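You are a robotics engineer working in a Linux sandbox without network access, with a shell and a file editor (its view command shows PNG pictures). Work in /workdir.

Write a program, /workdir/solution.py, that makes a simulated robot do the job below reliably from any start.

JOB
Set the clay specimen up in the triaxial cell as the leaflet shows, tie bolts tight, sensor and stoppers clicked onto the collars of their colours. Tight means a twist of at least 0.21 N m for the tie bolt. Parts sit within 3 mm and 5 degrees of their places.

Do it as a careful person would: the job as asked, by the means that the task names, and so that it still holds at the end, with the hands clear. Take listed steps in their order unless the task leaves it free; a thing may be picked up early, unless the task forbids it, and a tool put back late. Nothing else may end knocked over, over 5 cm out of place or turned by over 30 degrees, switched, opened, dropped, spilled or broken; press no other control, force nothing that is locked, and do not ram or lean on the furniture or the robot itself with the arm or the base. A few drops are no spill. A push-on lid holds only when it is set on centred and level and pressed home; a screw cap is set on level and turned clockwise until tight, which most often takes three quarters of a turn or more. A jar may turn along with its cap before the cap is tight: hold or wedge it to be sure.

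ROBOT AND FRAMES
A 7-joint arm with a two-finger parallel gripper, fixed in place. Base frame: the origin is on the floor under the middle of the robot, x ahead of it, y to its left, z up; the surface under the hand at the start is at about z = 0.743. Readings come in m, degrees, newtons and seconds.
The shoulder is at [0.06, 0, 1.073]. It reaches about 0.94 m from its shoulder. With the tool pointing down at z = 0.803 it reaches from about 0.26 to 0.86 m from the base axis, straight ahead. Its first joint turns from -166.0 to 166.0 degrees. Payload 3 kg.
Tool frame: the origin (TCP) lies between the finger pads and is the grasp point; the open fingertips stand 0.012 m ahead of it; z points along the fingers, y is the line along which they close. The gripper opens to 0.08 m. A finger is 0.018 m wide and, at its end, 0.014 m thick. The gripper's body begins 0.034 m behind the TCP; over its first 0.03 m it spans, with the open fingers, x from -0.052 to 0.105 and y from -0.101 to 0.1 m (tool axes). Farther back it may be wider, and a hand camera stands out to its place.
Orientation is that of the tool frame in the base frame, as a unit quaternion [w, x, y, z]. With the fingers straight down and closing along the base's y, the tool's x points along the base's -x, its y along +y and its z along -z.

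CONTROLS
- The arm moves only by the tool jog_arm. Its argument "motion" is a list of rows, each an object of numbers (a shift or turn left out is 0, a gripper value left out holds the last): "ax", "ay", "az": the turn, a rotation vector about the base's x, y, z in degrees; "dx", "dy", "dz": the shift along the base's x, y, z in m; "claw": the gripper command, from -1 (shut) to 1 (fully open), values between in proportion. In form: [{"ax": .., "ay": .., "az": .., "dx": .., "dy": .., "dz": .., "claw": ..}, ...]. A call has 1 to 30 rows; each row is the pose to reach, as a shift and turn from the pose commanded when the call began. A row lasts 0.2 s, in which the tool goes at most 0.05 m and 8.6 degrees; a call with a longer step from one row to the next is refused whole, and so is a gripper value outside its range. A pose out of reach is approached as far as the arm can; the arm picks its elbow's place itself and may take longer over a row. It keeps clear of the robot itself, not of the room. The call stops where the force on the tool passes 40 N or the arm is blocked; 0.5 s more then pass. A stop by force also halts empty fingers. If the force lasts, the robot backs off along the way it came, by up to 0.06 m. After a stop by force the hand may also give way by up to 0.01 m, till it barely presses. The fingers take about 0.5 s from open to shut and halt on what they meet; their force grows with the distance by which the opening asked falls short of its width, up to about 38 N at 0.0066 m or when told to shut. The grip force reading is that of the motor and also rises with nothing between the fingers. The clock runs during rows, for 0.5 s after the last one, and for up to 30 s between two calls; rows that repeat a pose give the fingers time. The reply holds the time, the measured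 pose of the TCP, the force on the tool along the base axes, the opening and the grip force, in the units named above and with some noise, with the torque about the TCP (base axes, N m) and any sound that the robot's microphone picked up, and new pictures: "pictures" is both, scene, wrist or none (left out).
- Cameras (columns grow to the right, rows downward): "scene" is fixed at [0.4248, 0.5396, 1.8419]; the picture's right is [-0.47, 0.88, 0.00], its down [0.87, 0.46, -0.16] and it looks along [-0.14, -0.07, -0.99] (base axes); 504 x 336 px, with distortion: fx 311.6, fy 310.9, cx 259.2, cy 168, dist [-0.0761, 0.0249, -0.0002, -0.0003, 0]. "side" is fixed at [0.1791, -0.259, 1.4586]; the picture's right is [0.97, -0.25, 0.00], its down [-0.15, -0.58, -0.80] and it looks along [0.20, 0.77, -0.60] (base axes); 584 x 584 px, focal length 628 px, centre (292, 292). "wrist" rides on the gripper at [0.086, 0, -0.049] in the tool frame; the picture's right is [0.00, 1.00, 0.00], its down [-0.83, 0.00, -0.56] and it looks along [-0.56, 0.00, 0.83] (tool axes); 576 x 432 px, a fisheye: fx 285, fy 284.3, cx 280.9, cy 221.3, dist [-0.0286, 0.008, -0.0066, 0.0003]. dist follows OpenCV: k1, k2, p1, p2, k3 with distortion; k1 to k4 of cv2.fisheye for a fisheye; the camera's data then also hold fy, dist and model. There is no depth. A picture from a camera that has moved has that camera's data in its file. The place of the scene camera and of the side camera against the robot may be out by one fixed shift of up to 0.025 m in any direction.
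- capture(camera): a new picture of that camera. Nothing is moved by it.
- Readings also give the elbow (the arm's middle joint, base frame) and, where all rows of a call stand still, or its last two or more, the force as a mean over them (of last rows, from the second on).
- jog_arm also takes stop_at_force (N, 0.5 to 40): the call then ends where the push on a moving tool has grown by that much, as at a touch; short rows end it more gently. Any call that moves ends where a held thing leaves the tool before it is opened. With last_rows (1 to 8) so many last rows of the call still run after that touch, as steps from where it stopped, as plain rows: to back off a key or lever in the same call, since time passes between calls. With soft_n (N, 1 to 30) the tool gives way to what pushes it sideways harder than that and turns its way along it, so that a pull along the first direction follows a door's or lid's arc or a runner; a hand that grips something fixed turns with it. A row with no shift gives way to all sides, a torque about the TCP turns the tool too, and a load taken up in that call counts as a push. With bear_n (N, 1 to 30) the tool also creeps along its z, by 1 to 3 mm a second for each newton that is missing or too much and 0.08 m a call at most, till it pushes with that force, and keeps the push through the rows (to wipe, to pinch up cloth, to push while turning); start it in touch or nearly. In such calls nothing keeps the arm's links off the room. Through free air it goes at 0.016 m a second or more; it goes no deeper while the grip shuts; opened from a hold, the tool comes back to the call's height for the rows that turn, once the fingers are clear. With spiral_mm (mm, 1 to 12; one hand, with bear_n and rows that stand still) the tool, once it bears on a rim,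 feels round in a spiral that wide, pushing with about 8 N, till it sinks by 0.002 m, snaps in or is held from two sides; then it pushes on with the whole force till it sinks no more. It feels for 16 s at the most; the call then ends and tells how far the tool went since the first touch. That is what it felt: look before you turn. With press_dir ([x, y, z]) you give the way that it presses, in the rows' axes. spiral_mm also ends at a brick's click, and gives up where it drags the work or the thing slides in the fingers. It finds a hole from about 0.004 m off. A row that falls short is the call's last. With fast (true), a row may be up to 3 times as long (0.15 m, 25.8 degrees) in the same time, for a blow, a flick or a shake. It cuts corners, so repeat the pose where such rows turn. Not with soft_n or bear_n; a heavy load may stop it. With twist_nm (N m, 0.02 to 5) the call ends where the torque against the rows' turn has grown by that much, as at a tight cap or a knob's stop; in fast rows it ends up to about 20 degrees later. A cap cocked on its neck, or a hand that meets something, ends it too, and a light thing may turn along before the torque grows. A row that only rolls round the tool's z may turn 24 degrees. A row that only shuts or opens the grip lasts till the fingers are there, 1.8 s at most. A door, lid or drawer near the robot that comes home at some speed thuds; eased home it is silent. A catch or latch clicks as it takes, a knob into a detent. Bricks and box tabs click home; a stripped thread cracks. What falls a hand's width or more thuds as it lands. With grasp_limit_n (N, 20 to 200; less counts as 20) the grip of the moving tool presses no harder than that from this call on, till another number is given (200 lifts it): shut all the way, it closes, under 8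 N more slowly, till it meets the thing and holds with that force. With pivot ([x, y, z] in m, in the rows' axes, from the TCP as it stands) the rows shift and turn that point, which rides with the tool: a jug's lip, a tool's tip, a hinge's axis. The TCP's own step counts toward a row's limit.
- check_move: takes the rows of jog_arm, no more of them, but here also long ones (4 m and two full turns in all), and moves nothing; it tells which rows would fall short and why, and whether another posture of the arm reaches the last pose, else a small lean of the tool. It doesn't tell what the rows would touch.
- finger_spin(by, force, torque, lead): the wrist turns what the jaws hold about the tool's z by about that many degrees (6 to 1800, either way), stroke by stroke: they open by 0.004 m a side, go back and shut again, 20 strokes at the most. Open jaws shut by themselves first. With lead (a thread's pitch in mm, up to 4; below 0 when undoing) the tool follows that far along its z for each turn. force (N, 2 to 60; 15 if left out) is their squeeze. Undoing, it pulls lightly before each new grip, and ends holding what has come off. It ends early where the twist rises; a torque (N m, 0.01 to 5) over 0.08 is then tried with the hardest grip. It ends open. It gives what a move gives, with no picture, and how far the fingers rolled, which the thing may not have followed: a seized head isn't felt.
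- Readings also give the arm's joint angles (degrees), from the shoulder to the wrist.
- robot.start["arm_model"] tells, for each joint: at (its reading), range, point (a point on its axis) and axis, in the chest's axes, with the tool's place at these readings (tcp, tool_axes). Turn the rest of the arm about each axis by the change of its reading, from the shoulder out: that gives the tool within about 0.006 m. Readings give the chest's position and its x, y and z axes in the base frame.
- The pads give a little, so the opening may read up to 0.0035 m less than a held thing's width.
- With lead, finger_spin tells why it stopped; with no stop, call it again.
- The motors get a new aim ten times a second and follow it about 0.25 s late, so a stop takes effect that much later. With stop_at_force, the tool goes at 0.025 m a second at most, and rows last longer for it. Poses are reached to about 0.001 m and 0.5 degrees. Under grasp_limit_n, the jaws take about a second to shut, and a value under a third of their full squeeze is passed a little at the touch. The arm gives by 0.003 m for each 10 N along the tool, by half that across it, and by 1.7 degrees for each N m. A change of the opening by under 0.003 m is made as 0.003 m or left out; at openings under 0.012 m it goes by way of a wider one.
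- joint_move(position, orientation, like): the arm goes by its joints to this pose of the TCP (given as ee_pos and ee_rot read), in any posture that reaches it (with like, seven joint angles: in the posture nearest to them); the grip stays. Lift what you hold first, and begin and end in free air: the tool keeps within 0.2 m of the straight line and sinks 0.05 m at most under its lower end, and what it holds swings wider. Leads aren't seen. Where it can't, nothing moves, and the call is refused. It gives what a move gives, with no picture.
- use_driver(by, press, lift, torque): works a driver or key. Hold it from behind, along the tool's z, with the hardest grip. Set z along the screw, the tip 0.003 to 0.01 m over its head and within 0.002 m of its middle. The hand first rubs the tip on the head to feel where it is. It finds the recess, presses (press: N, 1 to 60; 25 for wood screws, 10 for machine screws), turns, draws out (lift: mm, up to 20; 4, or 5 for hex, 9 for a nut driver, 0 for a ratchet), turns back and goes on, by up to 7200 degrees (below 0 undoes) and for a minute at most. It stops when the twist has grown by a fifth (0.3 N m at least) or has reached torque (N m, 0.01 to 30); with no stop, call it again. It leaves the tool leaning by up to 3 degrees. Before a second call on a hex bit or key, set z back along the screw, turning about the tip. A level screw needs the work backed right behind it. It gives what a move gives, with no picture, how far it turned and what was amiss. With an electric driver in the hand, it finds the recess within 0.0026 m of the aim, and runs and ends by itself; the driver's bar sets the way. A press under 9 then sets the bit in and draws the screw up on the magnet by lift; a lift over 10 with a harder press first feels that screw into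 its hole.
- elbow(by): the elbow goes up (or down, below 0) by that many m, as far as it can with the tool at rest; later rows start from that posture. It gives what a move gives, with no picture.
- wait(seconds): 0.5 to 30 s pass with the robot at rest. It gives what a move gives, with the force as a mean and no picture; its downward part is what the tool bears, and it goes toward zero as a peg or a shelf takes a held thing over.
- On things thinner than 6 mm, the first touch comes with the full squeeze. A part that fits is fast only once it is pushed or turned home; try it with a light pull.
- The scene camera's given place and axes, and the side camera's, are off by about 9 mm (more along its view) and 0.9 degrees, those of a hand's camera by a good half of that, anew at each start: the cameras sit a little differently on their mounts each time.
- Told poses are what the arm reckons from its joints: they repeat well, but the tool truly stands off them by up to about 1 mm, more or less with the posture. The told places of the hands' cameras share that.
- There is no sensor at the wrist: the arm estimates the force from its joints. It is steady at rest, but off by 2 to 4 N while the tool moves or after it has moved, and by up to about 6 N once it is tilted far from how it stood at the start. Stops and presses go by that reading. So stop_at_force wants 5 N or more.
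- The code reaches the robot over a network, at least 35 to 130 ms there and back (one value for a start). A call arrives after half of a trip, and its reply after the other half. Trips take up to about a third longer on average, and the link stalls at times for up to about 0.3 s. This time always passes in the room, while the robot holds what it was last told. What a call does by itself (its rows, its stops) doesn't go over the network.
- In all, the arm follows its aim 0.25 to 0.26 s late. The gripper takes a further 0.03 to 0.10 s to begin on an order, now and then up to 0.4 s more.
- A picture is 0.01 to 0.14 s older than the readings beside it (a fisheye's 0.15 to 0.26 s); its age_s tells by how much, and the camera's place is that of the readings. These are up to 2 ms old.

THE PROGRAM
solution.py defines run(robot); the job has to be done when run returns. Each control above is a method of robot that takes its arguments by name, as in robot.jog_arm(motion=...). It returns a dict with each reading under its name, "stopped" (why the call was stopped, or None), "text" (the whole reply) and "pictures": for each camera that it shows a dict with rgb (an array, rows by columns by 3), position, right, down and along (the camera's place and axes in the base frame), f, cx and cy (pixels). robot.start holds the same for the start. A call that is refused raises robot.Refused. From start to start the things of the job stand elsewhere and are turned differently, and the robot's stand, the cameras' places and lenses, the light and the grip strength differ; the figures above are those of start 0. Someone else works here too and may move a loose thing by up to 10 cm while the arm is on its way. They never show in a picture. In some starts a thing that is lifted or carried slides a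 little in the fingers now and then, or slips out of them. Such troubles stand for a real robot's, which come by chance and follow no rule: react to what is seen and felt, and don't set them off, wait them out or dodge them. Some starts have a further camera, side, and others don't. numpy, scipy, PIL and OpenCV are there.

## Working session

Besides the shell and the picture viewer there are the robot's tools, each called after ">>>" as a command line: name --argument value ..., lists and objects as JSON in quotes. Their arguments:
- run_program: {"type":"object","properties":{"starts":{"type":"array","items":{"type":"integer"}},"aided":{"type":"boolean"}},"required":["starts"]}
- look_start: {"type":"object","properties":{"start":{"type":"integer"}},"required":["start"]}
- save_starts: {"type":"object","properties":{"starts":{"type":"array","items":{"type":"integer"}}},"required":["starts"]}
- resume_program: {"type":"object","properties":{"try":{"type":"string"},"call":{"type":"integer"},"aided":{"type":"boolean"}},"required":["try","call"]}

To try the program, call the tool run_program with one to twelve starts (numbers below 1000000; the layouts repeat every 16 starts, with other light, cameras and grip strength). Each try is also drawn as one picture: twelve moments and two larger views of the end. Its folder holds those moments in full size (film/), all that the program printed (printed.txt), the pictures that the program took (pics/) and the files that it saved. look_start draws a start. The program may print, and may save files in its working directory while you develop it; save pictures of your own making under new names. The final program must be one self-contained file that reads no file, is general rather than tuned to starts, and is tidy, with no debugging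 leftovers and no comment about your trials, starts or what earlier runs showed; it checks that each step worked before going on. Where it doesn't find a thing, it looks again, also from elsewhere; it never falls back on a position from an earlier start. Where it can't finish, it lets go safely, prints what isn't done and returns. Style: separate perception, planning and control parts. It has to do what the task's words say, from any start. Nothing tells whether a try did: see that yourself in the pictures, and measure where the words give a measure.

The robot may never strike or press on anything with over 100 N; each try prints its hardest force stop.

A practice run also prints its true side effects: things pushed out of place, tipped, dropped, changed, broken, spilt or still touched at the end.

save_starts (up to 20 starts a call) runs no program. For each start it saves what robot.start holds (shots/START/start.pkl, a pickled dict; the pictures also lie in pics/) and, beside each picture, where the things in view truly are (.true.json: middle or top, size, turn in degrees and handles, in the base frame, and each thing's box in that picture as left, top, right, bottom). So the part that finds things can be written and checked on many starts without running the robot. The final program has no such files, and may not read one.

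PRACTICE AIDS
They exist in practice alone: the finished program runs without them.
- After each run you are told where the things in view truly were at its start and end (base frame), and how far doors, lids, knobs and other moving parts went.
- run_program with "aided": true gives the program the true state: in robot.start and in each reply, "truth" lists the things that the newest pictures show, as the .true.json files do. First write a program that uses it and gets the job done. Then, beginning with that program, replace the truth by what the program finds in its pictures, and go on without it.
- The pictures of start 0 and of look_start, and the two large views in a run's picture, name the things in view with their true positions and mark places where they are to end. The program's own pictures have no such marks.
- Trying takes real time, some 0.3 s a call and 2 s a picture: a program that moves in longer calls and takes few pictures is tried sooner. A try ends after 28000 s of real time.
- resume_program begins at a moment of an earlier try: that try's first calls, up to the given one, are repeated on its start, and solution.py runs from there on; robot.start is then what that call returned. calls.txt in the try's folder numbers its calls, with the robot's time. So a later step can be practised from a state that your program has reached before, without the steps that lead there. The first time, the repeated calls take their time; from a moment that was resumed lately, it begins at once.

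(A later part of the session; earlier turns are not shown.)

>>> run_program --starts '[0]' --aided true

```text
start 0: the program ran to its end; ended at 26 s after 27 calls; force stops 0; side effects: none; picture: runs/002_start0/film.png
truly, at the start (base frame, m): porous disc middle [0.556, 0.432, 0.768], turned 51.0 degrees; clay specimen middle [0.083, 0.642, 0.781], turned 117.0 degrees; porous disc middle [0.614, 0.384, 0.768], turned 51.0 degrees; top platen middle [0.005, 0.747, 0.751], turned 106.0 degrees; cell wall middle [0.208, 0.68, 0.808], turned -30.0 degrees; cell head middle [0.118, 0.816, 0.764], turned -39.0 degrees; loading piston middle [0.384, 0.214, 0.787], turned 72.0 degrees; steel ball middle [0.669, 0.34, 0.775], turned 51.0 degrees; tie bolt middle [0.617, 0.466, 0.841], turned 51.0 degrees; tie bolt middle [0.664, 0.428, 0.841], turned 51.0 degrees; tie bolt middle [0.71, 0.39, 0.841], turned 51.0 degrees; blue stopper middle [0.226, 0.442, 0.754], turned -19.0 degrees; pressure sensor middle [0.316, 0.36, 0.754], turned -45.0 degrees; red stopper middle [0.157, 0.548, 0.754], turned 16.0 degrees; cell base middle [0.35, 0.548, 0.766], turned -50.0 degrees
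truly, at the end (base frame, m): porous disc middle [0.556, 0.432, 0.768], turned 51.0 degrees; clay specimen middle [0.083, 0.642, 0.781], turned 117.0 degrees; porous disc middle [0.614, 0.384, 0.768], turned 51.0 degrees; top platen middle [0.005, 0.747, 0.751], turned 106.0 degrees; cell wall middle [0.257, 0.596, 0.809], turned 26.0 degrees; cell head middle [0.118, 0.816, 0.764], turned -39.0 degrees; loading piston middle [0.384, 0.214, 0.787], turned 72.0 degrees; steel ball middle [0.669, 0.34, 0.775], turned 51.0 degrees; tie bolt middle [0.617, 0.466, 0.841], turned 51.0 degrees; tie bolt middle [0.664, 0.428, 0.841], turned 51.0 degrees; tie bolt middle [0.71, 0.39, 0.841], turned 51.0 degrees; blue stopper middle [0.226, 0.442, 0.754], turned -19.0 degrees; pressure sensor middle [0.316, 0.36, 0.754], turned -45.0 degrees; red stopper middle [0.157, 0.548, 0.754], turned 16.0 degrees; cell base middle [0.35, 0.547, 0.766], turned -50.0 degrees; leaflet middle [0.422, 0.809, 0.875], turned -48.0 degrees
, 0.0, 1.0]]
[0.27573331 0.89801922 0.93449385] time_s: 18.9
ee_pos: [0.2665, 0.831, 0.9268]
ee_rot: [0.241, -0.348, 0.901, 0.093]
ft_force: [0.4, -0.5, 0.8]
mean force: [0.52, -0.12, 1.3]
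wrist_torque: [0.13, 0.07, 0.01]
finger_gap: 0.08
gripper_force: 0.2
joint angles: [76.3, 58.0, 3.4, 57.6, -29.5, 42.9, 53.2]
elbow: [0.129, 0.3041, 1.1711]
joints allow a turn about the tool's z of: [70.0, -270.0]
chest position: [0.0, -0.0001, 1.073]
chest axes: [[1.0, 0.0, 0.0], [0.0, 1.0, 0.0], [0.0, 0.0, 1.0]]
[0.26113676 0.88476938 0.86849385] time_s: 20.4
ee_pos: [0.2521, 0.8184, 0.8606]
ee_rot: [0.241, -0.348, 0.901, 0.093]
ft_force: [0.0, 1.5, 2.2]
mean force: [-0.07, 0.61, 2.05]
wrist_torque: [-0.23, 0.01, -0.06]
finger_gap: 0.08
gripper_force: 0.1
joint angles: [77.8, 59.9, 1.1, 63.7, -31.9, 35.7, 58.7]
elbow: [0.125, 0.3082, 1.16]
joints allow a turn about the tool's z of: [90.0, -280.0]
chest position: [0.0, -0.0001, 1.073]
chest axes: [[1.0, 0.0, 0.0], [0.0, 1.0, 0.0], [0.0, 0.0, 1.0]]
[0.33738676 0.80076938 0.86849385] time_s: 22.2
ee_pos: [0.3281, 0.7338, 0.8615]
ee_rot: [0.241, -0.347, 0.902, 0.093]
ft_force: [1.4, -1.2, 1.3]
mean force: [0.54, -0.56, 1.78]
wrist_torque: [0.1, 0.27, 0.03]
finger_gap: 0.08
gripper_force: 0.0
joint angles: [70.9, 47.1, -1.3, 87.3, -35.1, 22.5, 58.1]
elbow: [0.156, 0.271, 1.2278]
joints allow a turn about the tool's z of: [110.0, -280.0]
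chest position: [0.0, -0.0001, 1.073]
chest axes: [[1.0, -0.0001, 0.0], [0.0001, 1.0, 0.0], [0.0, 0.0, 1.0]]
[0.41363676 0.71676938 0.86849385] time_s: 23.9
ee_pos: [0.4043, 0.6498, 0.8614]
ee_rot: [0.238, -0.349, 0.902, 0.092]
ft_force: [1.9, 1.0, 3.5]
mean force: [1.78, 0.99, 3.39]
wrist_torque: [-0.23, 0.3, -0.03]
finger_gap: 0.08
gripper_force: 0.2
joint angles: [62.2, 40.0, -2.0, 101.0, -36.7, 13.2, 52.7]
elbow: [0.1872, 0.234, 1.2618]
joints allow a turn about the tool's z of: [130.0, -280.0]
chest position: [0.0, -0.0001, 1.073]
chest axes: [[1.0, -0.0001, 0.0], [0.0001, 1.0, 0.0], [0.0, 0.0, 1.0]]
[0.26612107 0.70543579 1.00142295] time_s: 26.1
ee_pos: [0.2573, 0.6385, 0.9939]
ee_rot: [0.241, -0.348, 0.901, 0.093]
ft_force: [1.6, -0.1, 1.2]
mean force: [0.74, 0.03, 1.59]
wrist_torque: [0.05, 0.25, 0.03]
finger_gap: 0.08
gripper_force: 0.0
joint angles: [73.2, 16.8, 0.2, 115.9, -36.7, 25.7, 61.5]
elbow: [0.109, 0.163, 1.3518]
joints allow a turn about the tool's z of: [60.0, -280.0]
chest position: [0.0, -0.0001, 1.073]
chest axes: [[1.0, 0.0, 0.0], [0.0, 1.0, 0.0], [0.0, 0.0, 1.0]]
```

```bash
cd /workdir; ls runs/002_start0 runs/002_start0/pics; head -50 runs/002_start0/printed.txt; cat runs/002_start0/calls.txt | cut -c1-200 | head
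```

```text
runs/002_start0:
calls.txt
film
film.png
pics
printed.txt
solution.py

runs/002_start0/pics:
000_scene.json
000_scene.png
000_side.json
000_side.png
000_wrist.json
000_wrist.png
003_wrist.json
003_wrist.png
006_wrist.json
006_wrist.png
008_wrist.json
008_wrist.png
010_wrist.json
010_wrist.png
013_wrist.json
013_wrist.png
015_wrist.json
015_wrist.png
017_wrist.json
017_wrist.png
020_wrist.json
020_wrist.png
022_wrist.json
022_wrist.png
024_wrist.json
024_wrist.png
027_wrist.json
027_wrist.png
029_wrist.json
029_wrist.png
031_wrist.json
031_wrist.png
/workdir/runs/002_start0 ['.link', 'solution.py', 'printed.txt', 'pics']
[-0.70946716 -0.64401037  0.28619398] 42.23122253038864
[0.26612107 0.70543579 1.00142295] time_s: 4.1
ee_pos: [0.2657, 0.7053, 1.0012]
ee_rot: [0.24, -0.348, 0.902, 0.092]
ft_force: [-0.2, 0.1, 2.1]
mean force: [-0.09, 0.59, 1.84]
wrist_torque: [-0.07, -0.01, -0.06]
finger_gap: 0.08
gripper_force: 0.0
joint angles: [76.1, 26.6, -1.2, 100.0, -30.3, 31.5, 56.0]
elbow: [0.1131, 0.209, 1.319]
joints allow a turn about the tool's z of: [110.0, -280.0]
chest position: [0.0, -0.0001, 1.073]
chest axes: [[1.0, 0.0, 0.0], [0.0, 1.0, 0.0], [0.0, 0.0, 1.0]]
[0.29563769 0.91608719 1.02449385] time_s: 6.2
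ee_pos: [0.286, 0.8488, 1.0165]
ee_rot: [0.24, -0.348, 0.902, 0.092]
ft_force: [0.1, 0.8, 1.6]
wrist_torque: [-0.04, 0.06, -0.11]
finger_gap: 0.08
gripper_force: 0.1
joint angles: [77.5, 66.9, 2.0, 29.0, -21.6, 60.8, 42.4]
elbow: [0.127, 0.3161, 1.1209]
out of reach, approached as far as the arm can: row 5 (row 5: the arm is stretched; short by 0.032 m and 0.0 degrees)
joints allow a turn about the tool's z of: [80.0, -250.0]
chest position: [0.0, -0.0001, 1.073]
chest axes: [[1.0, 0.0, 0.0], [0.0, 1.0, 0.0], [0.0, 0.0, 1.0]]
[0.35663769 0.84888719 1.02449385] time_s: 8.1
ee_pos: [0.3475, 0.7821, 1.017]
ee_rot: [0.24, -0.348, 0.902, 0.092]
ft_force: [-0.7, 1.0, 2.1]
mean force: [-0.05, 0.1, 1.67]
wrist_torque: [-0.16, 0.04, -0.2]
finger_gap: 0.08
gripper_force: 0.0
joint angles: [66.6, 44.7, 7.6, 68.6, -28.5, 43.4, 45.5]
elbow: [0.161, 0.2618, 1.24]
joints allow a turn about the tool's z of: [100.0, -260.0]
chest position: [0.0, -0.0001, 1.073]
chest axes: [[1.0, -0.0001, 0.0], [0.0001, 1.0, 0.0], [0.0, 0.0, 1.0]]
[0.41763769 0.78168719 1.02449385] time_s: 9.9
ee_pos: [0.4083, 0.715, 1.0167]
ee_rot: [0.24, -0.348, 0.902, 0.092]
ft_force: [-0.3, 0.6, 2.3]
mean force: [0.18, 0.35, 1.88]
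wrist_torque: [-0.04, 0.08, -0.15]
finger_gap: 0.08
gripper_force: 0.0
joint angles: [58.8, 35.7, 7.9, 84.3, -27.5, 35.1, 41.1]
1 2.1 s jog_arm
2 4.1 s jog_arm
3 4.3 s capture
4 6.2 s jog_arm
5 6.3 s capture
6 8.1 s jog_arm
7 8.2 s capture
8 9.9 s jog_arm
9 10.0 s capture
10 11.6 s jog_arm
```

View /workdir/runs/002_start0/film.png

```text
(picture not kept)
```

```bash
cd /workdir; python3 -c "
import cv2,numpy as np
def g(n): 
    im=cv2.imread(f'runs/002_start0/pics/{n:03d}_wrist.png')[::-1,::-1]
    return cv2.resize(im[90:400,110:480],None,fx=2.6,fy=2.6,interpolation=cv2.INTER_CUBIC)
cv2.imwrite('tmp/l1.png',np.vstack([np.hstack([g(6),g(8)]),np.hstack([g(10),g(13)])]))
cv2.imwrite('tmp/l2.png',np.vstack([np.hstack([g(22),g(20)]),np.hstack([g(17),g(15)])]))
cv2.imwrite('tmp/l3.png',np.vstack([np.hstack([g(24),g(27)]),np.hstack([g(29),g(3)])]))
"
```

```text
(no output)
```

View /workdir/tmp/l1.png

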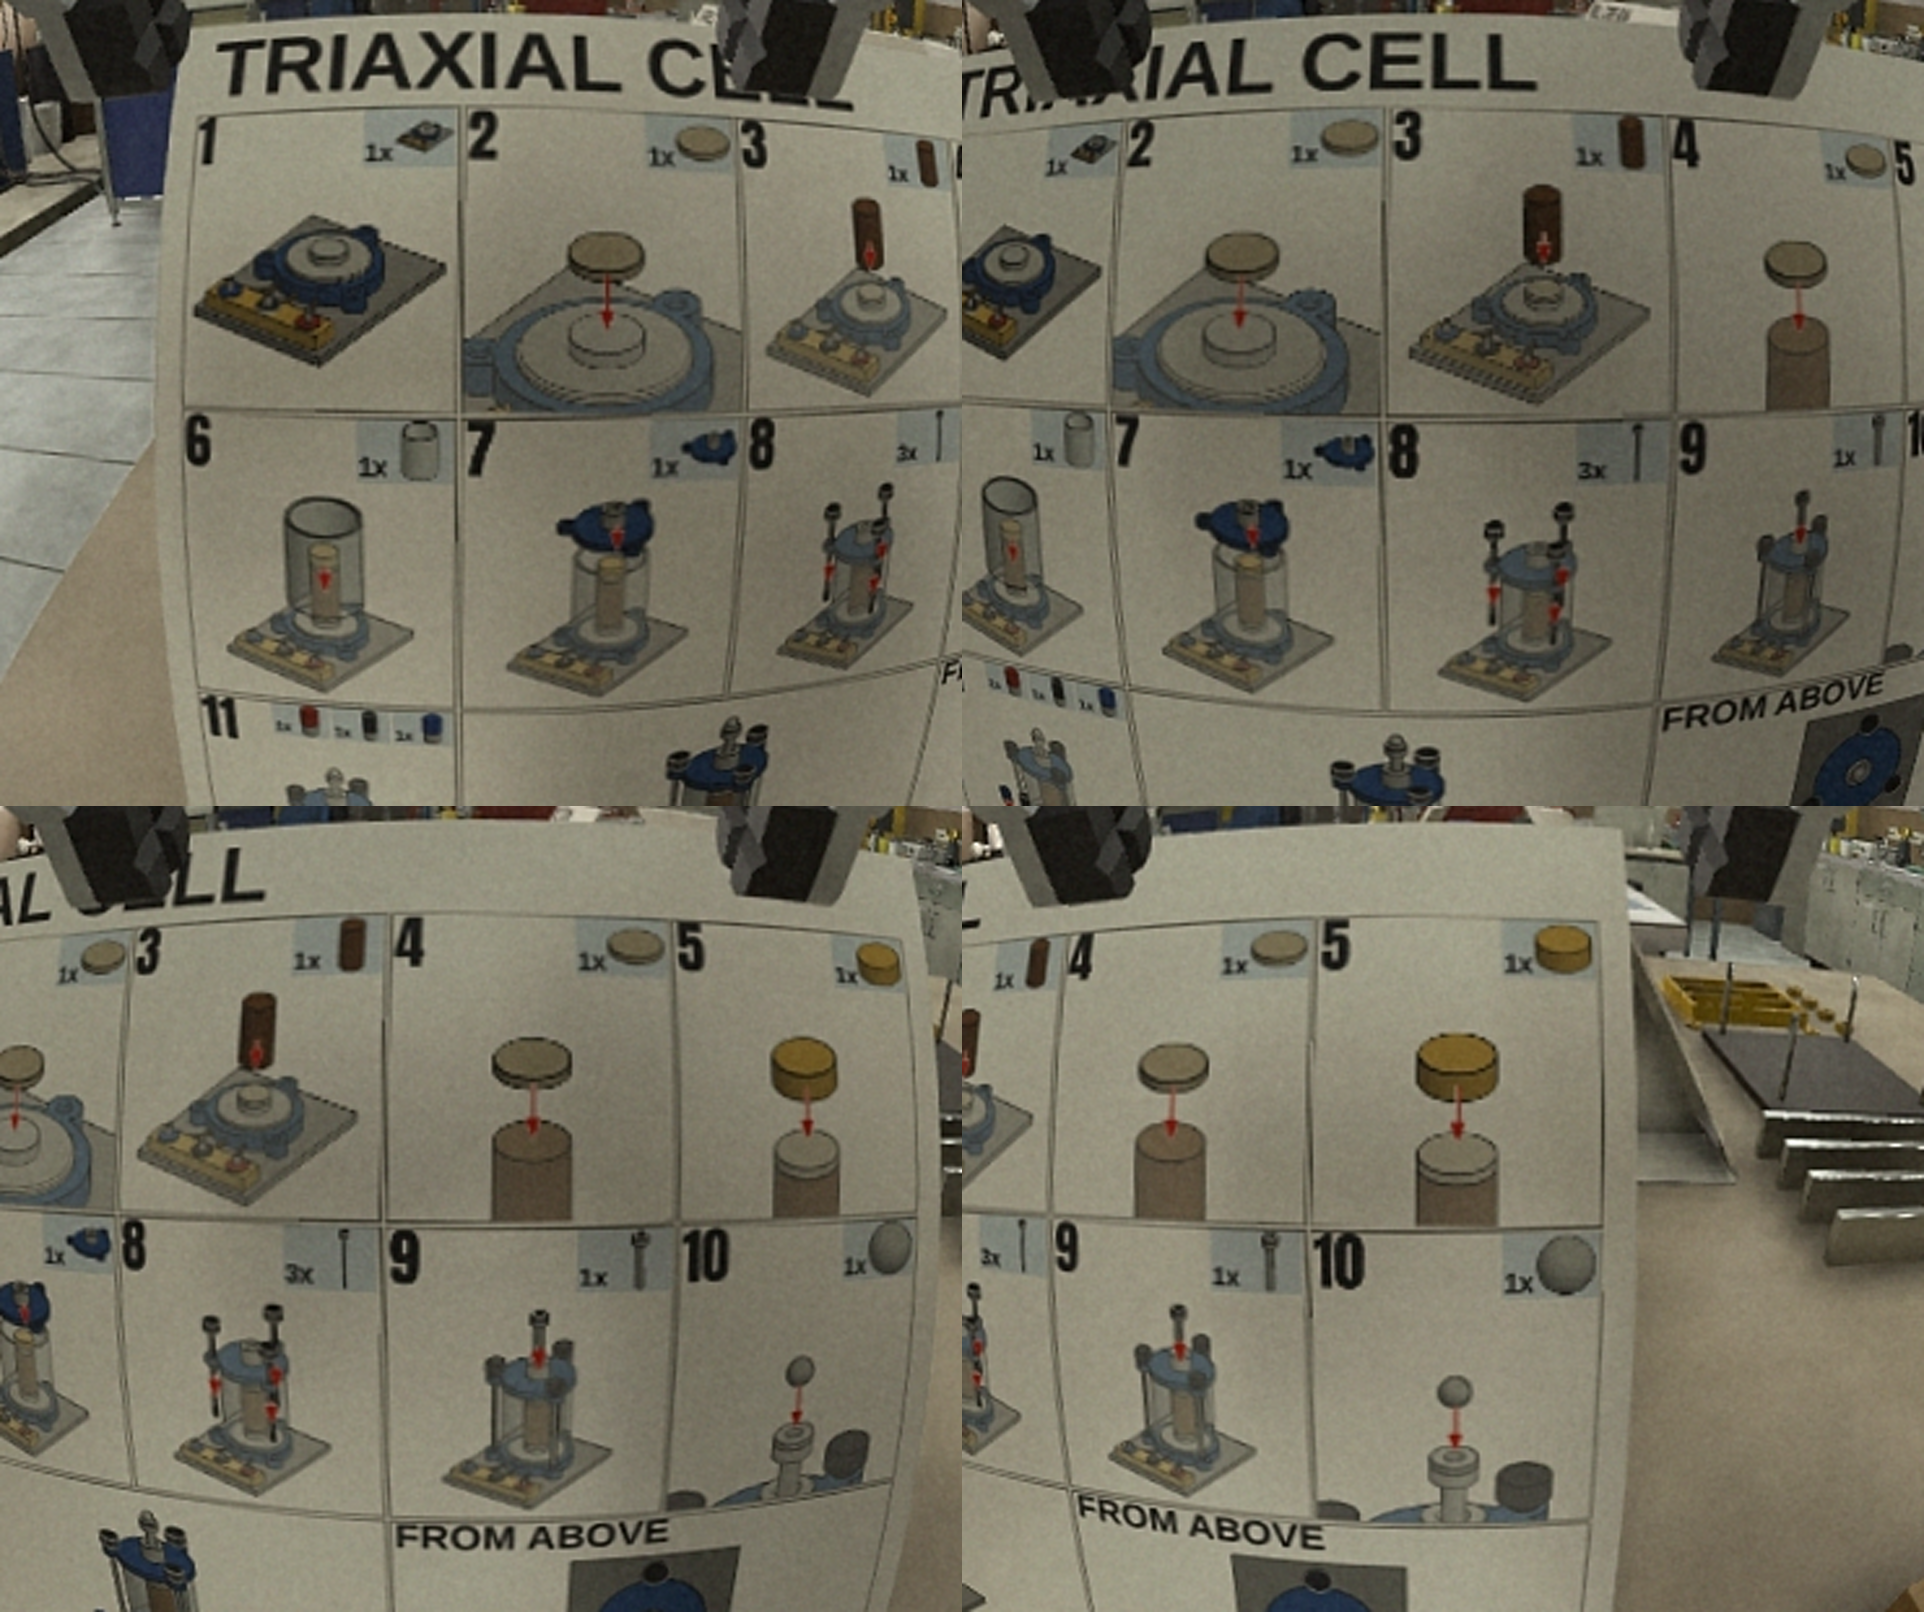

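View /workdir/tmp/l2.png

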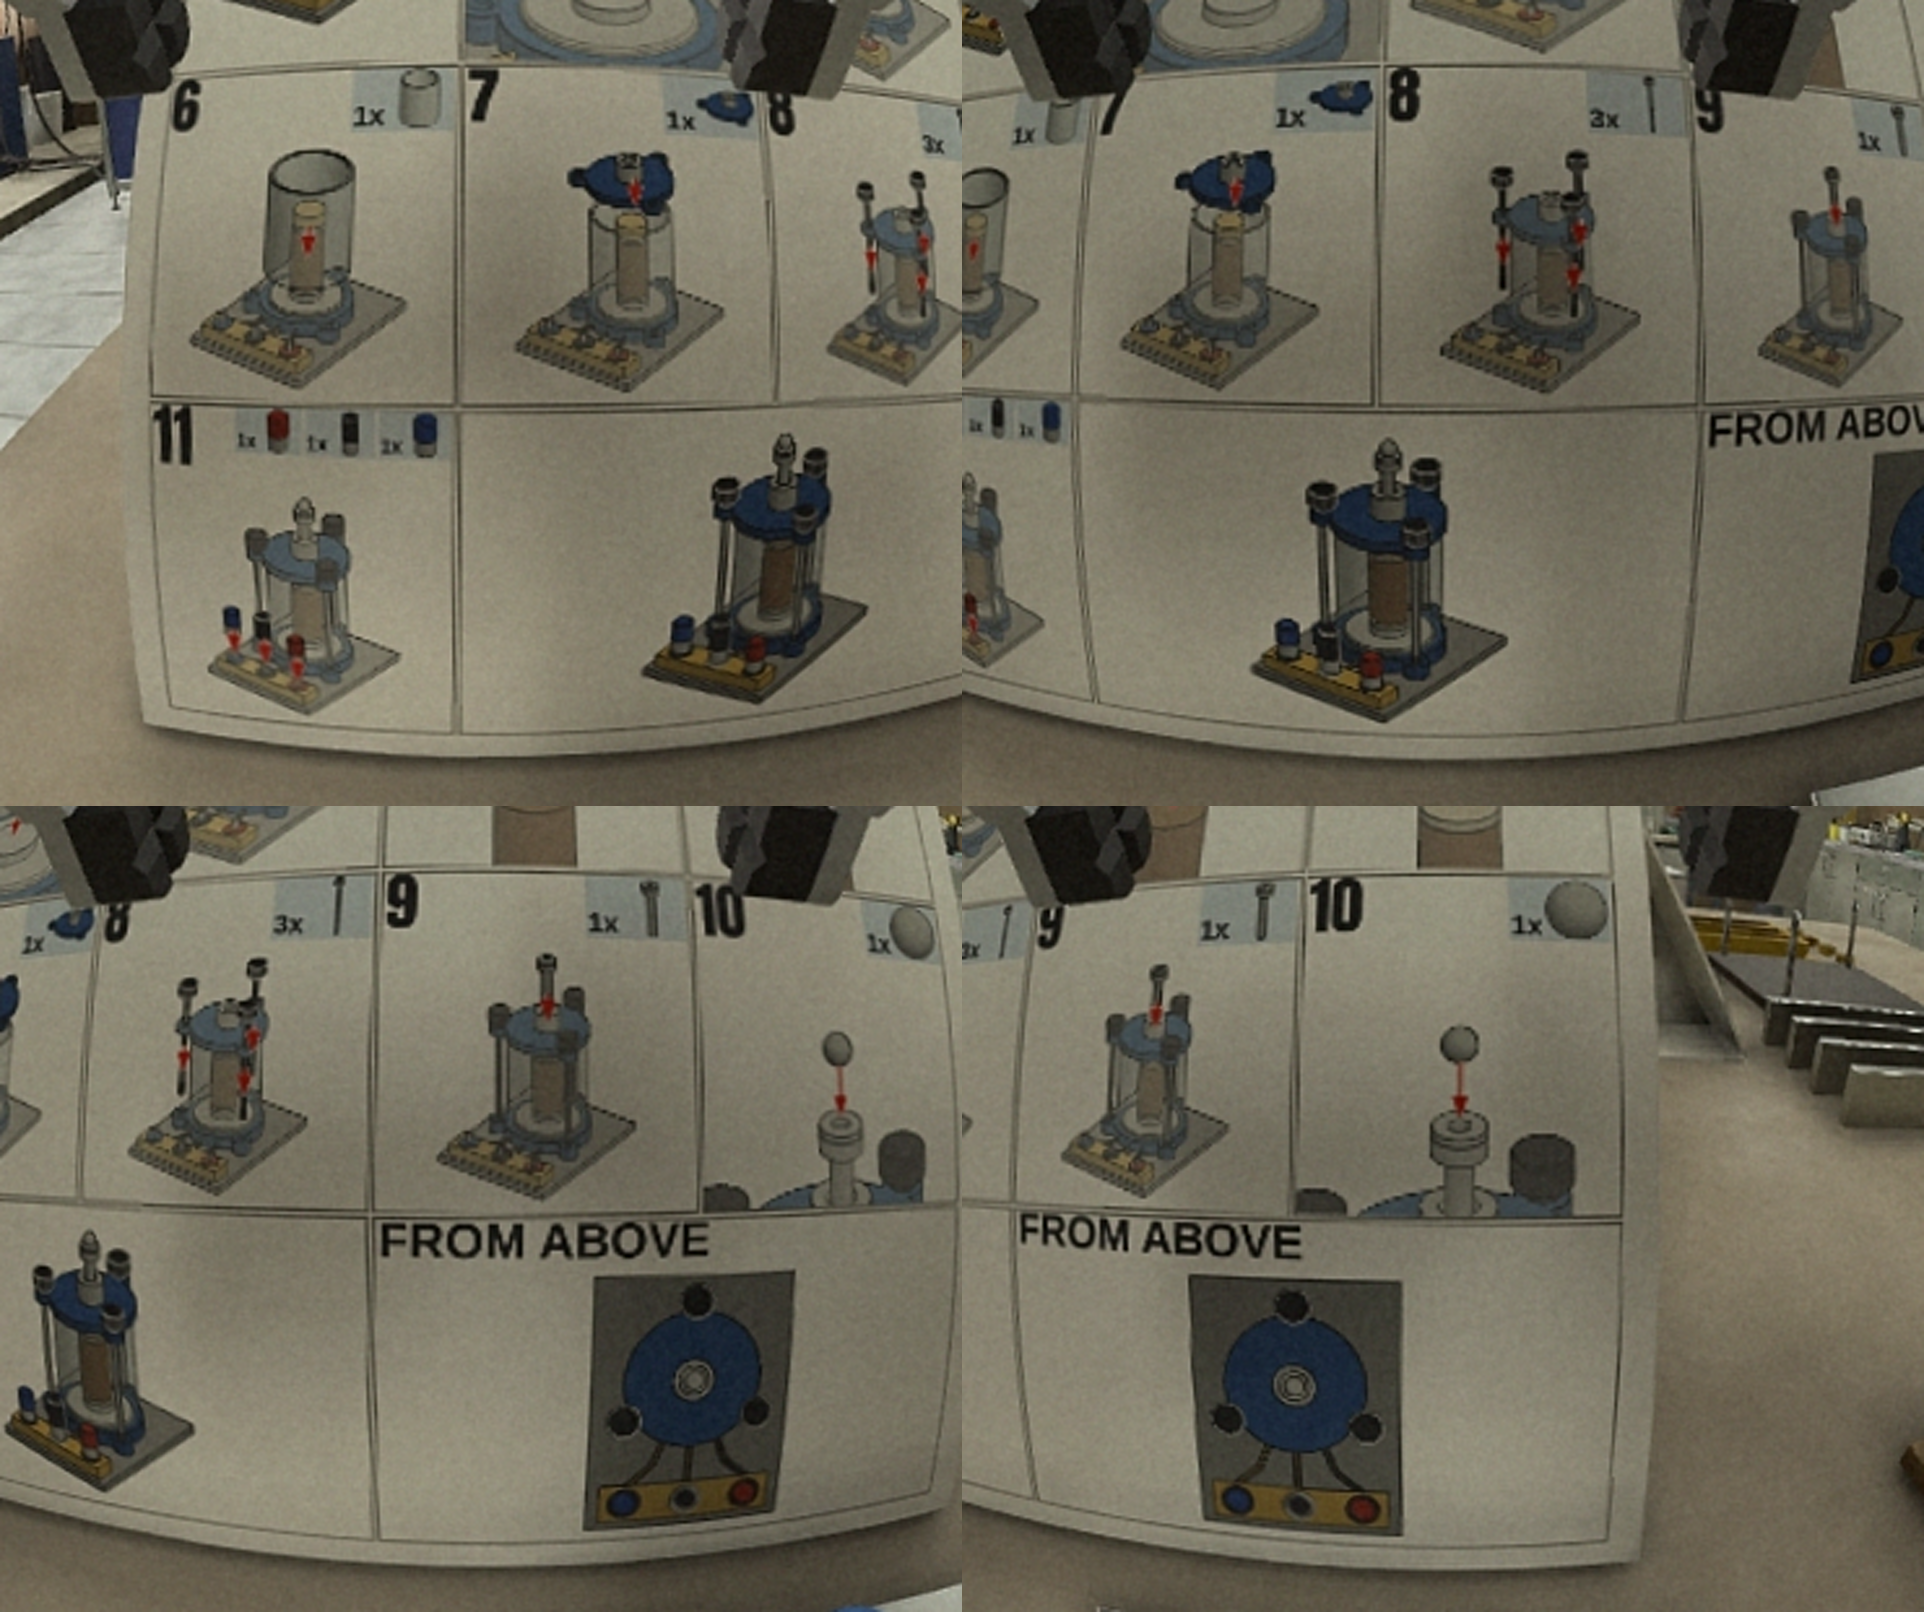

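View /workdir/tmp/l3.png

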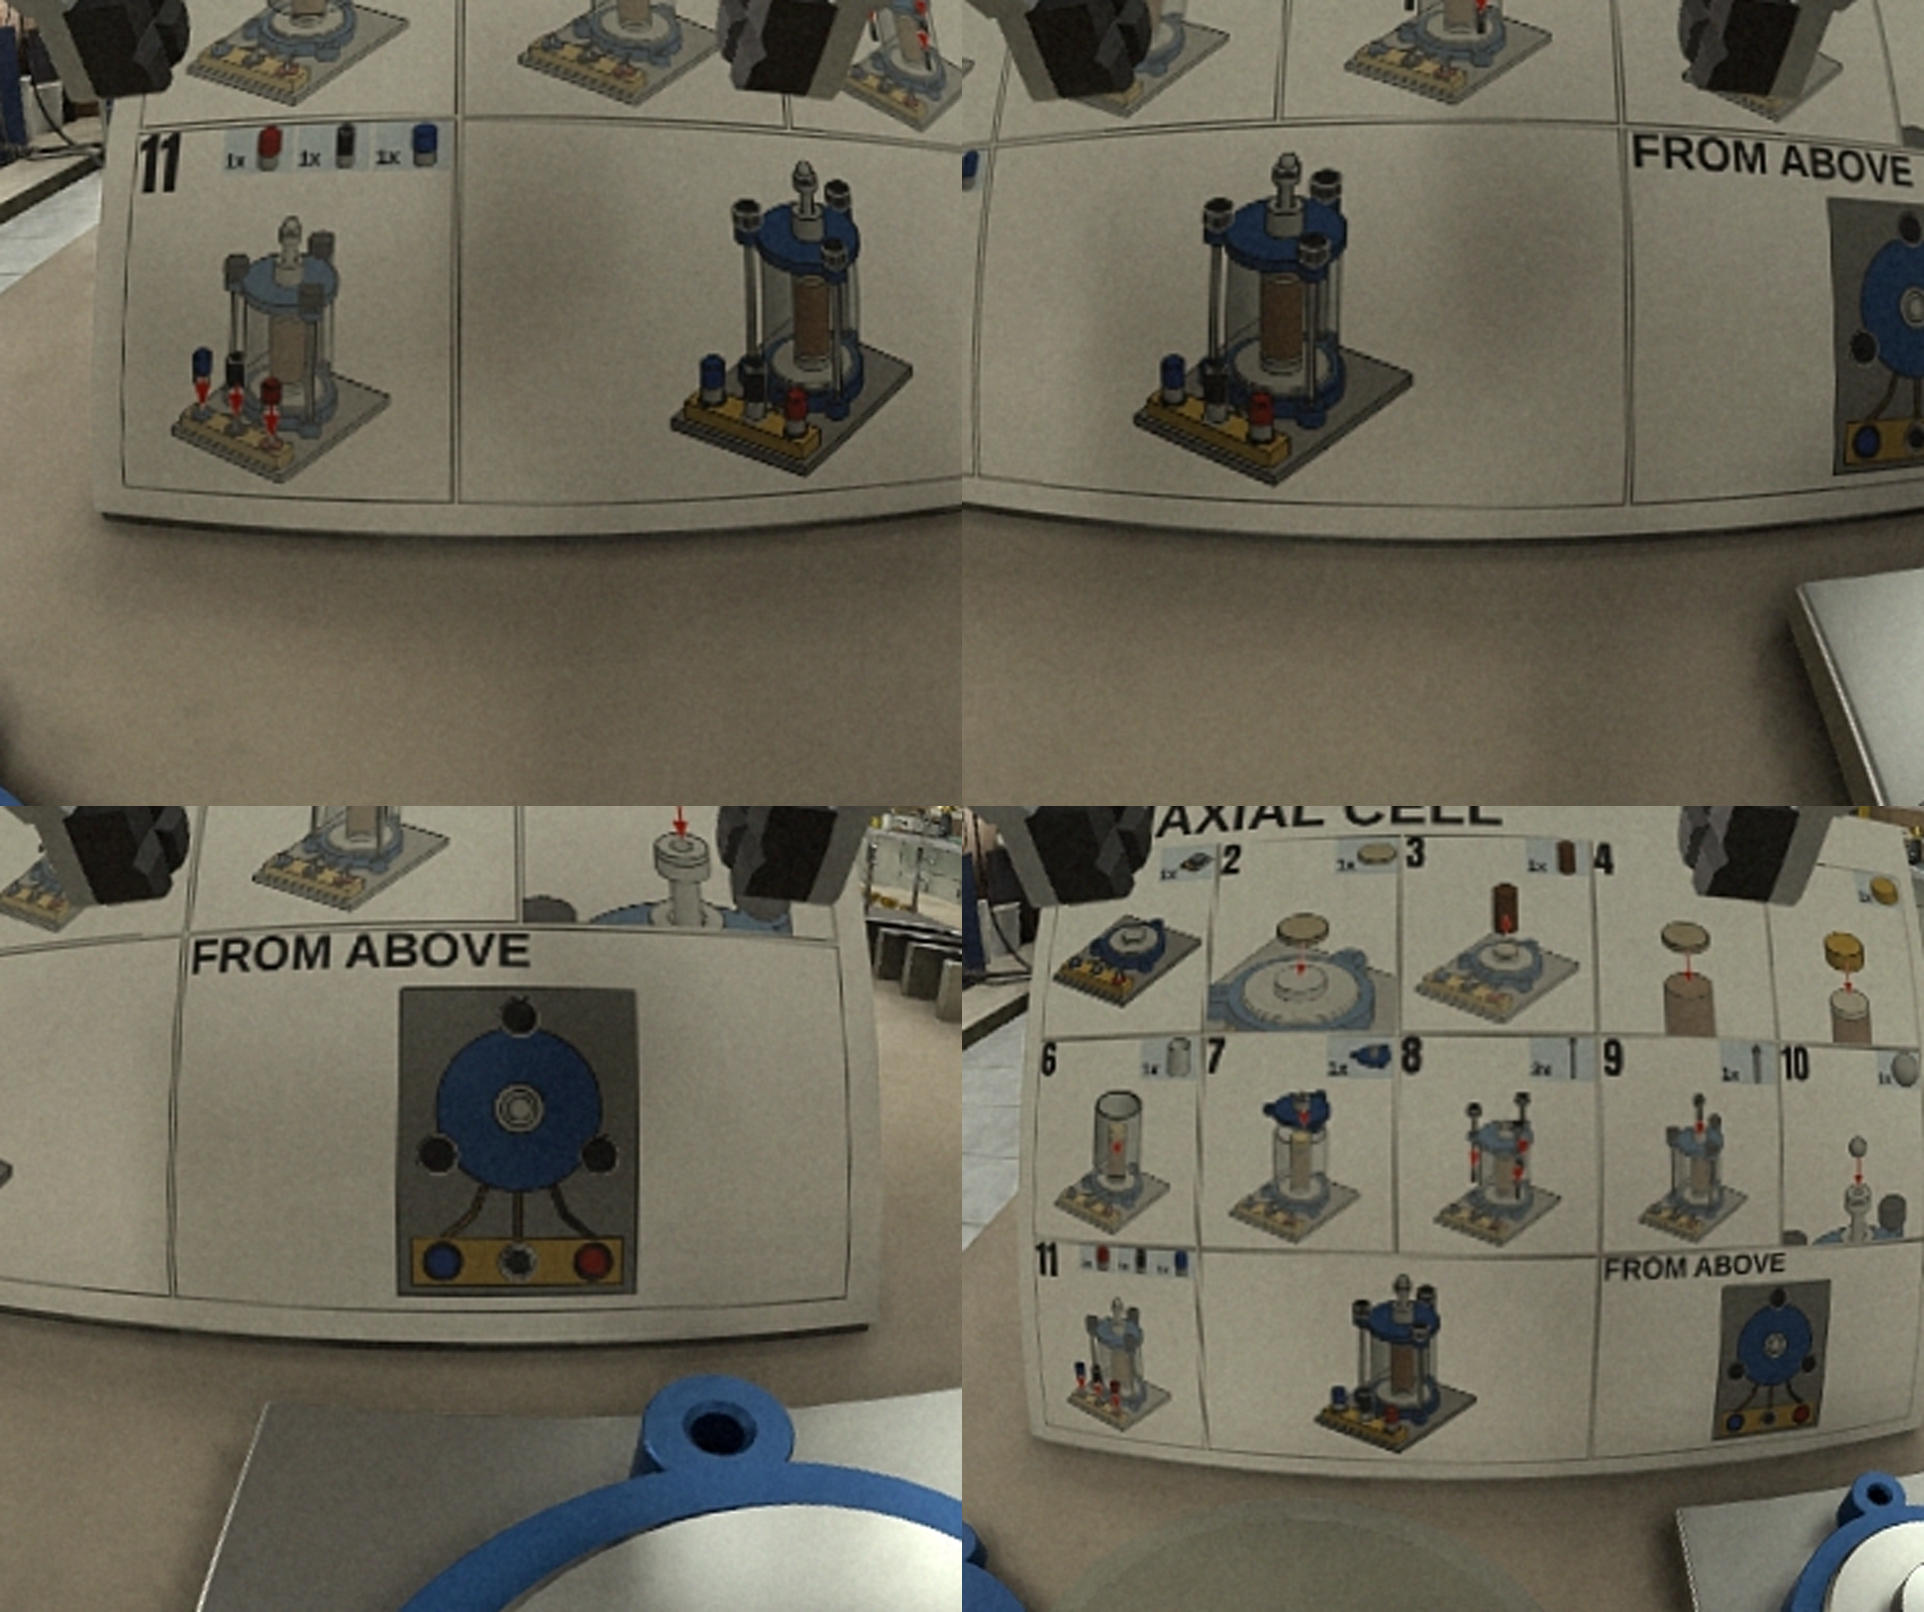

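```bash
cd /workdir
cat > ctl.py <<'E'
class Arm:
    def __init__(s,robot):
        s.r=robot; s.last=robot.start; s.sync()
    def sync(s):
        s.p=np.array(s.last['ee_pos'],float); q=s.last['ee_rot']; s.R=Rot.from_quat([q[1],q[2],q[3],q[0]])
    def move(s,p,R=None,claw=None,step=0.04,hold=0,**kw):
        R=s.R if R is None else R; p=np.array(p,float)
        for _ in range(6):
            d=p-s.p; w=(R*s.R.inv()).as_rotvec(degrees=True)
            n=max(1,int(np.ceil(max(np.linalg.norm(d)/step,np.linalg.norm(w)/8))))
            m=min(n,30-hold)
            rows=[]
            for i in list(range(1,m+1))+[m]*hold:
                t=i/n; row=dict(zip(('dx','dy','dz','ax','ay','az'),map(float,np.r_[d*t,w*t])))
                if claw is not None: row['claw']=claw
                rows.append(row)
            s.last=s.r.jog_arm(motion=rows,**kw); s.sync()
            if s.last['stopped'] or 'out of reach' in s.last['text']:
                print('STOP',s.last['text']); return s.last
            if m==n: return s.last
def down(yaw,pitch=0):
    # yaw: direction in which the camera looks
    return Rot.from_euler('z',yaw,degrees=True)*Rot.from_euler('y',180-pitch,degrees=True)
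E
cat geo.py ctl.py > solution.py; cat >> solution.py <<'E'
import pickle,os,time
def run(robot):
    a=Arm(robot); log=[]; t0=time.time()
    def look(tag,P,yaw,dist,pitch=0,zmin=0.80,cam='wrist'):
        R=down(yaw,pitch)
        c=np.array(P)-R.apply([-0.56,0,0.83])*dist
        p=c-R.apply([0.086,0,-0.049])
        if np.linalg.norm(p[:2]-a.p[:2])>0.01 and min(p[2],a.p[2])<0.96:
            a.move(np.r_[a.p[:2],max(0.96,a.p[2])]); a.move(np.r_[p[:2],max(0.96,p[2])],R)
        a.move(p,R,hold=1)
        r=robot.capture(camera='wrist'); r['tag']=tag; log.append(r); r['prev']=a.last
        print(tag,np.round(a.p-p,4),np.round((R*a.R.inv()).as_rotvec(degrees=True),2),a.last['joint angles'],time.time()-t0)
    B=[0.365,0.56,0.78]
    for yaw,d,pi in((40,.2,0),(40,.14,0),(40,.2,-25),(40,.35,-20),(100,.25,0),(-20,.25,0),(-60,.3,0),(130,.3,0)): look('base',B,yaw,d,pi)
    look('manifold',[0.29,0.497,0.775],40,.13)
    look('manifold',[0.29,0.497,0.775],40,.17,20)
    look('red',[0.157,0.548,0.754],40,.14)
    look('blue',[0.226,0.442,0.754],40,.12)
    look('sensor',[0.316,0.36,0.754],40,.12)
    look('sensor',[0.316,0.36,0.754],-50,.12)
    look('piston',[0.384,0.214,0.8],30,.15)
    look('disc',[0.585,0.408,0.77],40,.19)
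    look('rack',[0.63,0.41,0.8],45,.3)
    look('rack',[0.63,0.41,0.8],-20,.3)
    look('bolt',[0.664,0.428,0.9],45,.16)
    look('head',[0.118,0.816,0.77],100,.21)
    look('head',[0.118,0.816,0.77],70,.22,-20)
    look('wall',[0.208,0.68,0.83],70,.18)
    look('spec',[0.083,0.642,0.79],80,.19)
    look('platen',[0.005,0.747,0.75],90,.18)
    print(log[0]['text'],list(log[0]))
    a.move([0.1,0.6,1.1])
    for yaw in (-15,30,75):
        a.move([0.33,0.2,1.08],down(yaw),hold=1); r=robot.capture(camera='side'); r['tag']='side'; r['prev']=a.last; log.append(r)
    for c in (0,-1):
        a.move(a.p,claw=c,hold=5); r=robot.capture(camera='wrist'); r['tag']='fing'; r['prev']=a.last; log.append(r); print(a.last['text'])
    pickle.dump([dict(x) for x in log],open('log.pkl','wb'))
E
```

```text
(no output)
```

>>> run_program --starts '[0]' --aided true

```text
start 0: the program ran to its end; ended at 104 s after 101 calls; force stops 0; side effects: none; picture: runs/003_start0/film.png
truly, at the start (base frame, m): porous disc middle [0.556, 0.432, 0.768], turned 51.0 degrees; clay specimen middle [0.083, 0.642, 0.781], turned 117.0 degrees; porous disc middle [0.614, 0.384, 0.768], turned 51.0 degrees; top platen middle [0.005, 0.747, 0.751], turned 106.0 degrees; cell wall middle [0.208, 0.68, 0.808], turned -30.0 degrees; cell head middle [0.118, 0.816, 0.764], turned -39.0 degrees; loading piston middle [0.384, 0.214, 0.787], turned 72.0 degrees; steel ball middle [0.669, 0.34, 0.775], turned 51.0 degrees; tie bolt middle [0.617, 0.466, 0.841], turned 51.0 degrees; tie bolt middle [0.664, 0.428, 0.841], turned 51.0 degrees; tie bolt middle [0.71, 0.39, 0.841], turned 51.0 degrees; blue stopper middle [0.226, 0.442, 0.754], turned -19.0 degrees; pressure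 sensor middle [0.316, 0.36, 0.754], turned -45.0 degrees; red stopper middle [0.157, 0.548, 0.754], turned 16.0 degrees; cell base middle [0.35, 0.548, 0.766], turned -50.0 degrees
truly, at the end (base frame, m): porous disc middle [0.556, 0.432, 0.768], turned 51.0 degrees; clay specimen middle [0.083, 0.642, 0.781], turned 117.0 degrees; porous disc middle [0.614, 0.384, 0.768], turned 51.0 degrees; top platen middle [0.005, 0.747, 0.751], turned 106.0 degrees; cell wall middle [0.208, 0.68, 0.808], turned -30.0 degrees; cell head middle [0.118, 0.816, 0.764], turned -39.0 degrees; loading piston middle [0.384, 0.214, 0.787], turned 72.0 degrees; steel ball middle [0.669, 0.34, 0.775], turned 51.0 degrees; tie bolt middle [0.617, 0.466, 0.841], turned 51.0 degrees; tie bolt middle [0.664, 0.428, 0.841], turned 51.0 degrees; tie bolt middle [0.71, 0.39, 0.841], turned 51.0 degrees; blue stopper middle [0.226, 0.442, 0.754], turned -19.0 degrees; pressure sensor middle [0.316, 0.36, 0.754], turned -45.0 degrees; red stopper middle [0.157, 0.548, 0.754], turned 16.0 degrees
 0.3]
wrist_torque: [-0.02, 0.04, -0.01]
finger_gap: 0.08
gripper_force: 0.1
joint angles: [100.8, 80.5, -84.1, 25.6, 79.8, 98.1, -21.8]
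elbow: [0.082, 0.3231, 1.116]
out of reach, approached as far as the arm can: row 1 (row 1: the arm is stretched; short by 0.005 m and 3.0 degrees)
joints allow a turn about the tool's z of: [140.0, -190.0]
chest position: [-0.0001, -0.0001, 1.073]
chest axes: [[1.0, -0.0001, 0.0001], [0.0001, 1.0, 0.0], [-0.0001, 0.0, 1.0]]
STOP time_s: 76.5
ee_pos: [0.1244, 0.7875, 0.9591]
ee_rot: [0.014, 0.745, -0.667, 0.013]
ft_force: [1.3, 0.4, -0.2]
wrist_torque: [-0.04, 0.05, -0.09]
finger_gap: 0.08
gripper_force: 0.0
joint angles: [103.6, 80.3, -84.3, 30.4, 79.5, 97.6, -23.2]
elbow: [0.0659, 0.323, 1.1181]
out of reach, approached as far as the arm can: row 1 (row 1: the arm is stretched; short by 0.012 m and 6.0 degrees)
joints allow a turn about the tool's z of: [140.0, -190.0]
chest position: [-0.0001, -0.0001, 1.073]
chest axes: [[1.0, 0.0, 0.0001], [0.0, 1.0, 0.0], [-0.0001, 0.0, 1.0]]
head [ 0.0027 -0.0386  0.0508] [-17.87   1.94 -26.07] [103.6, 80.3, -84.3, 30.4, 79.5, 97.6, -23.2] 48.97289967536926
wall [-0.0001  0.0006  0.0001] [0.25 0.04 0.11] [118.3, 44.4, -50.9, 92.6, 37.9, 62.0, -13.2] 54.400575160980225
spec [ 0.0001  0.0002 -0.0001] [ 0.03 -0.57 -0.34] [126.8, 32.7, -41.9, 109.7, 29.6, 48.7, -11.2] 56.69147729873657
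platen [-0.0003  0.0007 -0.0007] [-0.08  0.41 -0.16] [117.6, 53.7, -32.2, 77.7, 30.3, 57.1, -10.6] 59.06201529502869
taken ['stopped', 'text', 'taken', 'truth', 'pictures', 'tag', 'prev']
time_s: 101.8
ee_pos: [0.3298, 0.1996, 1.0805]
ee_rot: [0.002, -0.607, 0.794, 0.0]
ft_force: [1.8, -0.2, -0.2]
mean force: [1.67, -0.08, -0.09]
wrist_torque: [0.02, 0.16, -0.1]
finger_gap: 0.04
gripper_force: 0.2
joint angles: [101.0, -66.8, -50.3, 149.7, -45.3, 87.4, 3.2]
elbow: [0.1741, -0.253, 1.2461]
joints allow a turn about the tool's z of: [170.0, -230.0]
chest position: [0.0, -0.0001, 1.073]
chest axes: [[1.0, 0.0, 0.0], [0.0, 1.0, 0.0], [0.0, 0.0, 1.0]]
time_s: 104.0
ee_pos: [0.3298, 0.1997, 1.0805]
ee_rot: [0.002, -0.607, 0.794, 0.0]
ft_force: [1.5, -0.1, -0.3]
mean force: [1.65, -0.1, -0.06]
wrist_torque: [0.01, 0.12, -0.1]
finger_gap: 0.0
gripper_force: 29.7
joint angles: [101.0, -66.8, -50.3, 149.7, -45.3, 87.4, 3.2]
elbow: [0.1741, -0.253, 1.2461]
joints allow a turn about the tool's z of: [170.0, -230.0]
chest position: [0.0, -0.0001, 1.073]
chest axes: [[1.0, 0.0, 0.0], [0.0, 1.0, 0.0], [0.0, 0.0, 1.0]]
```

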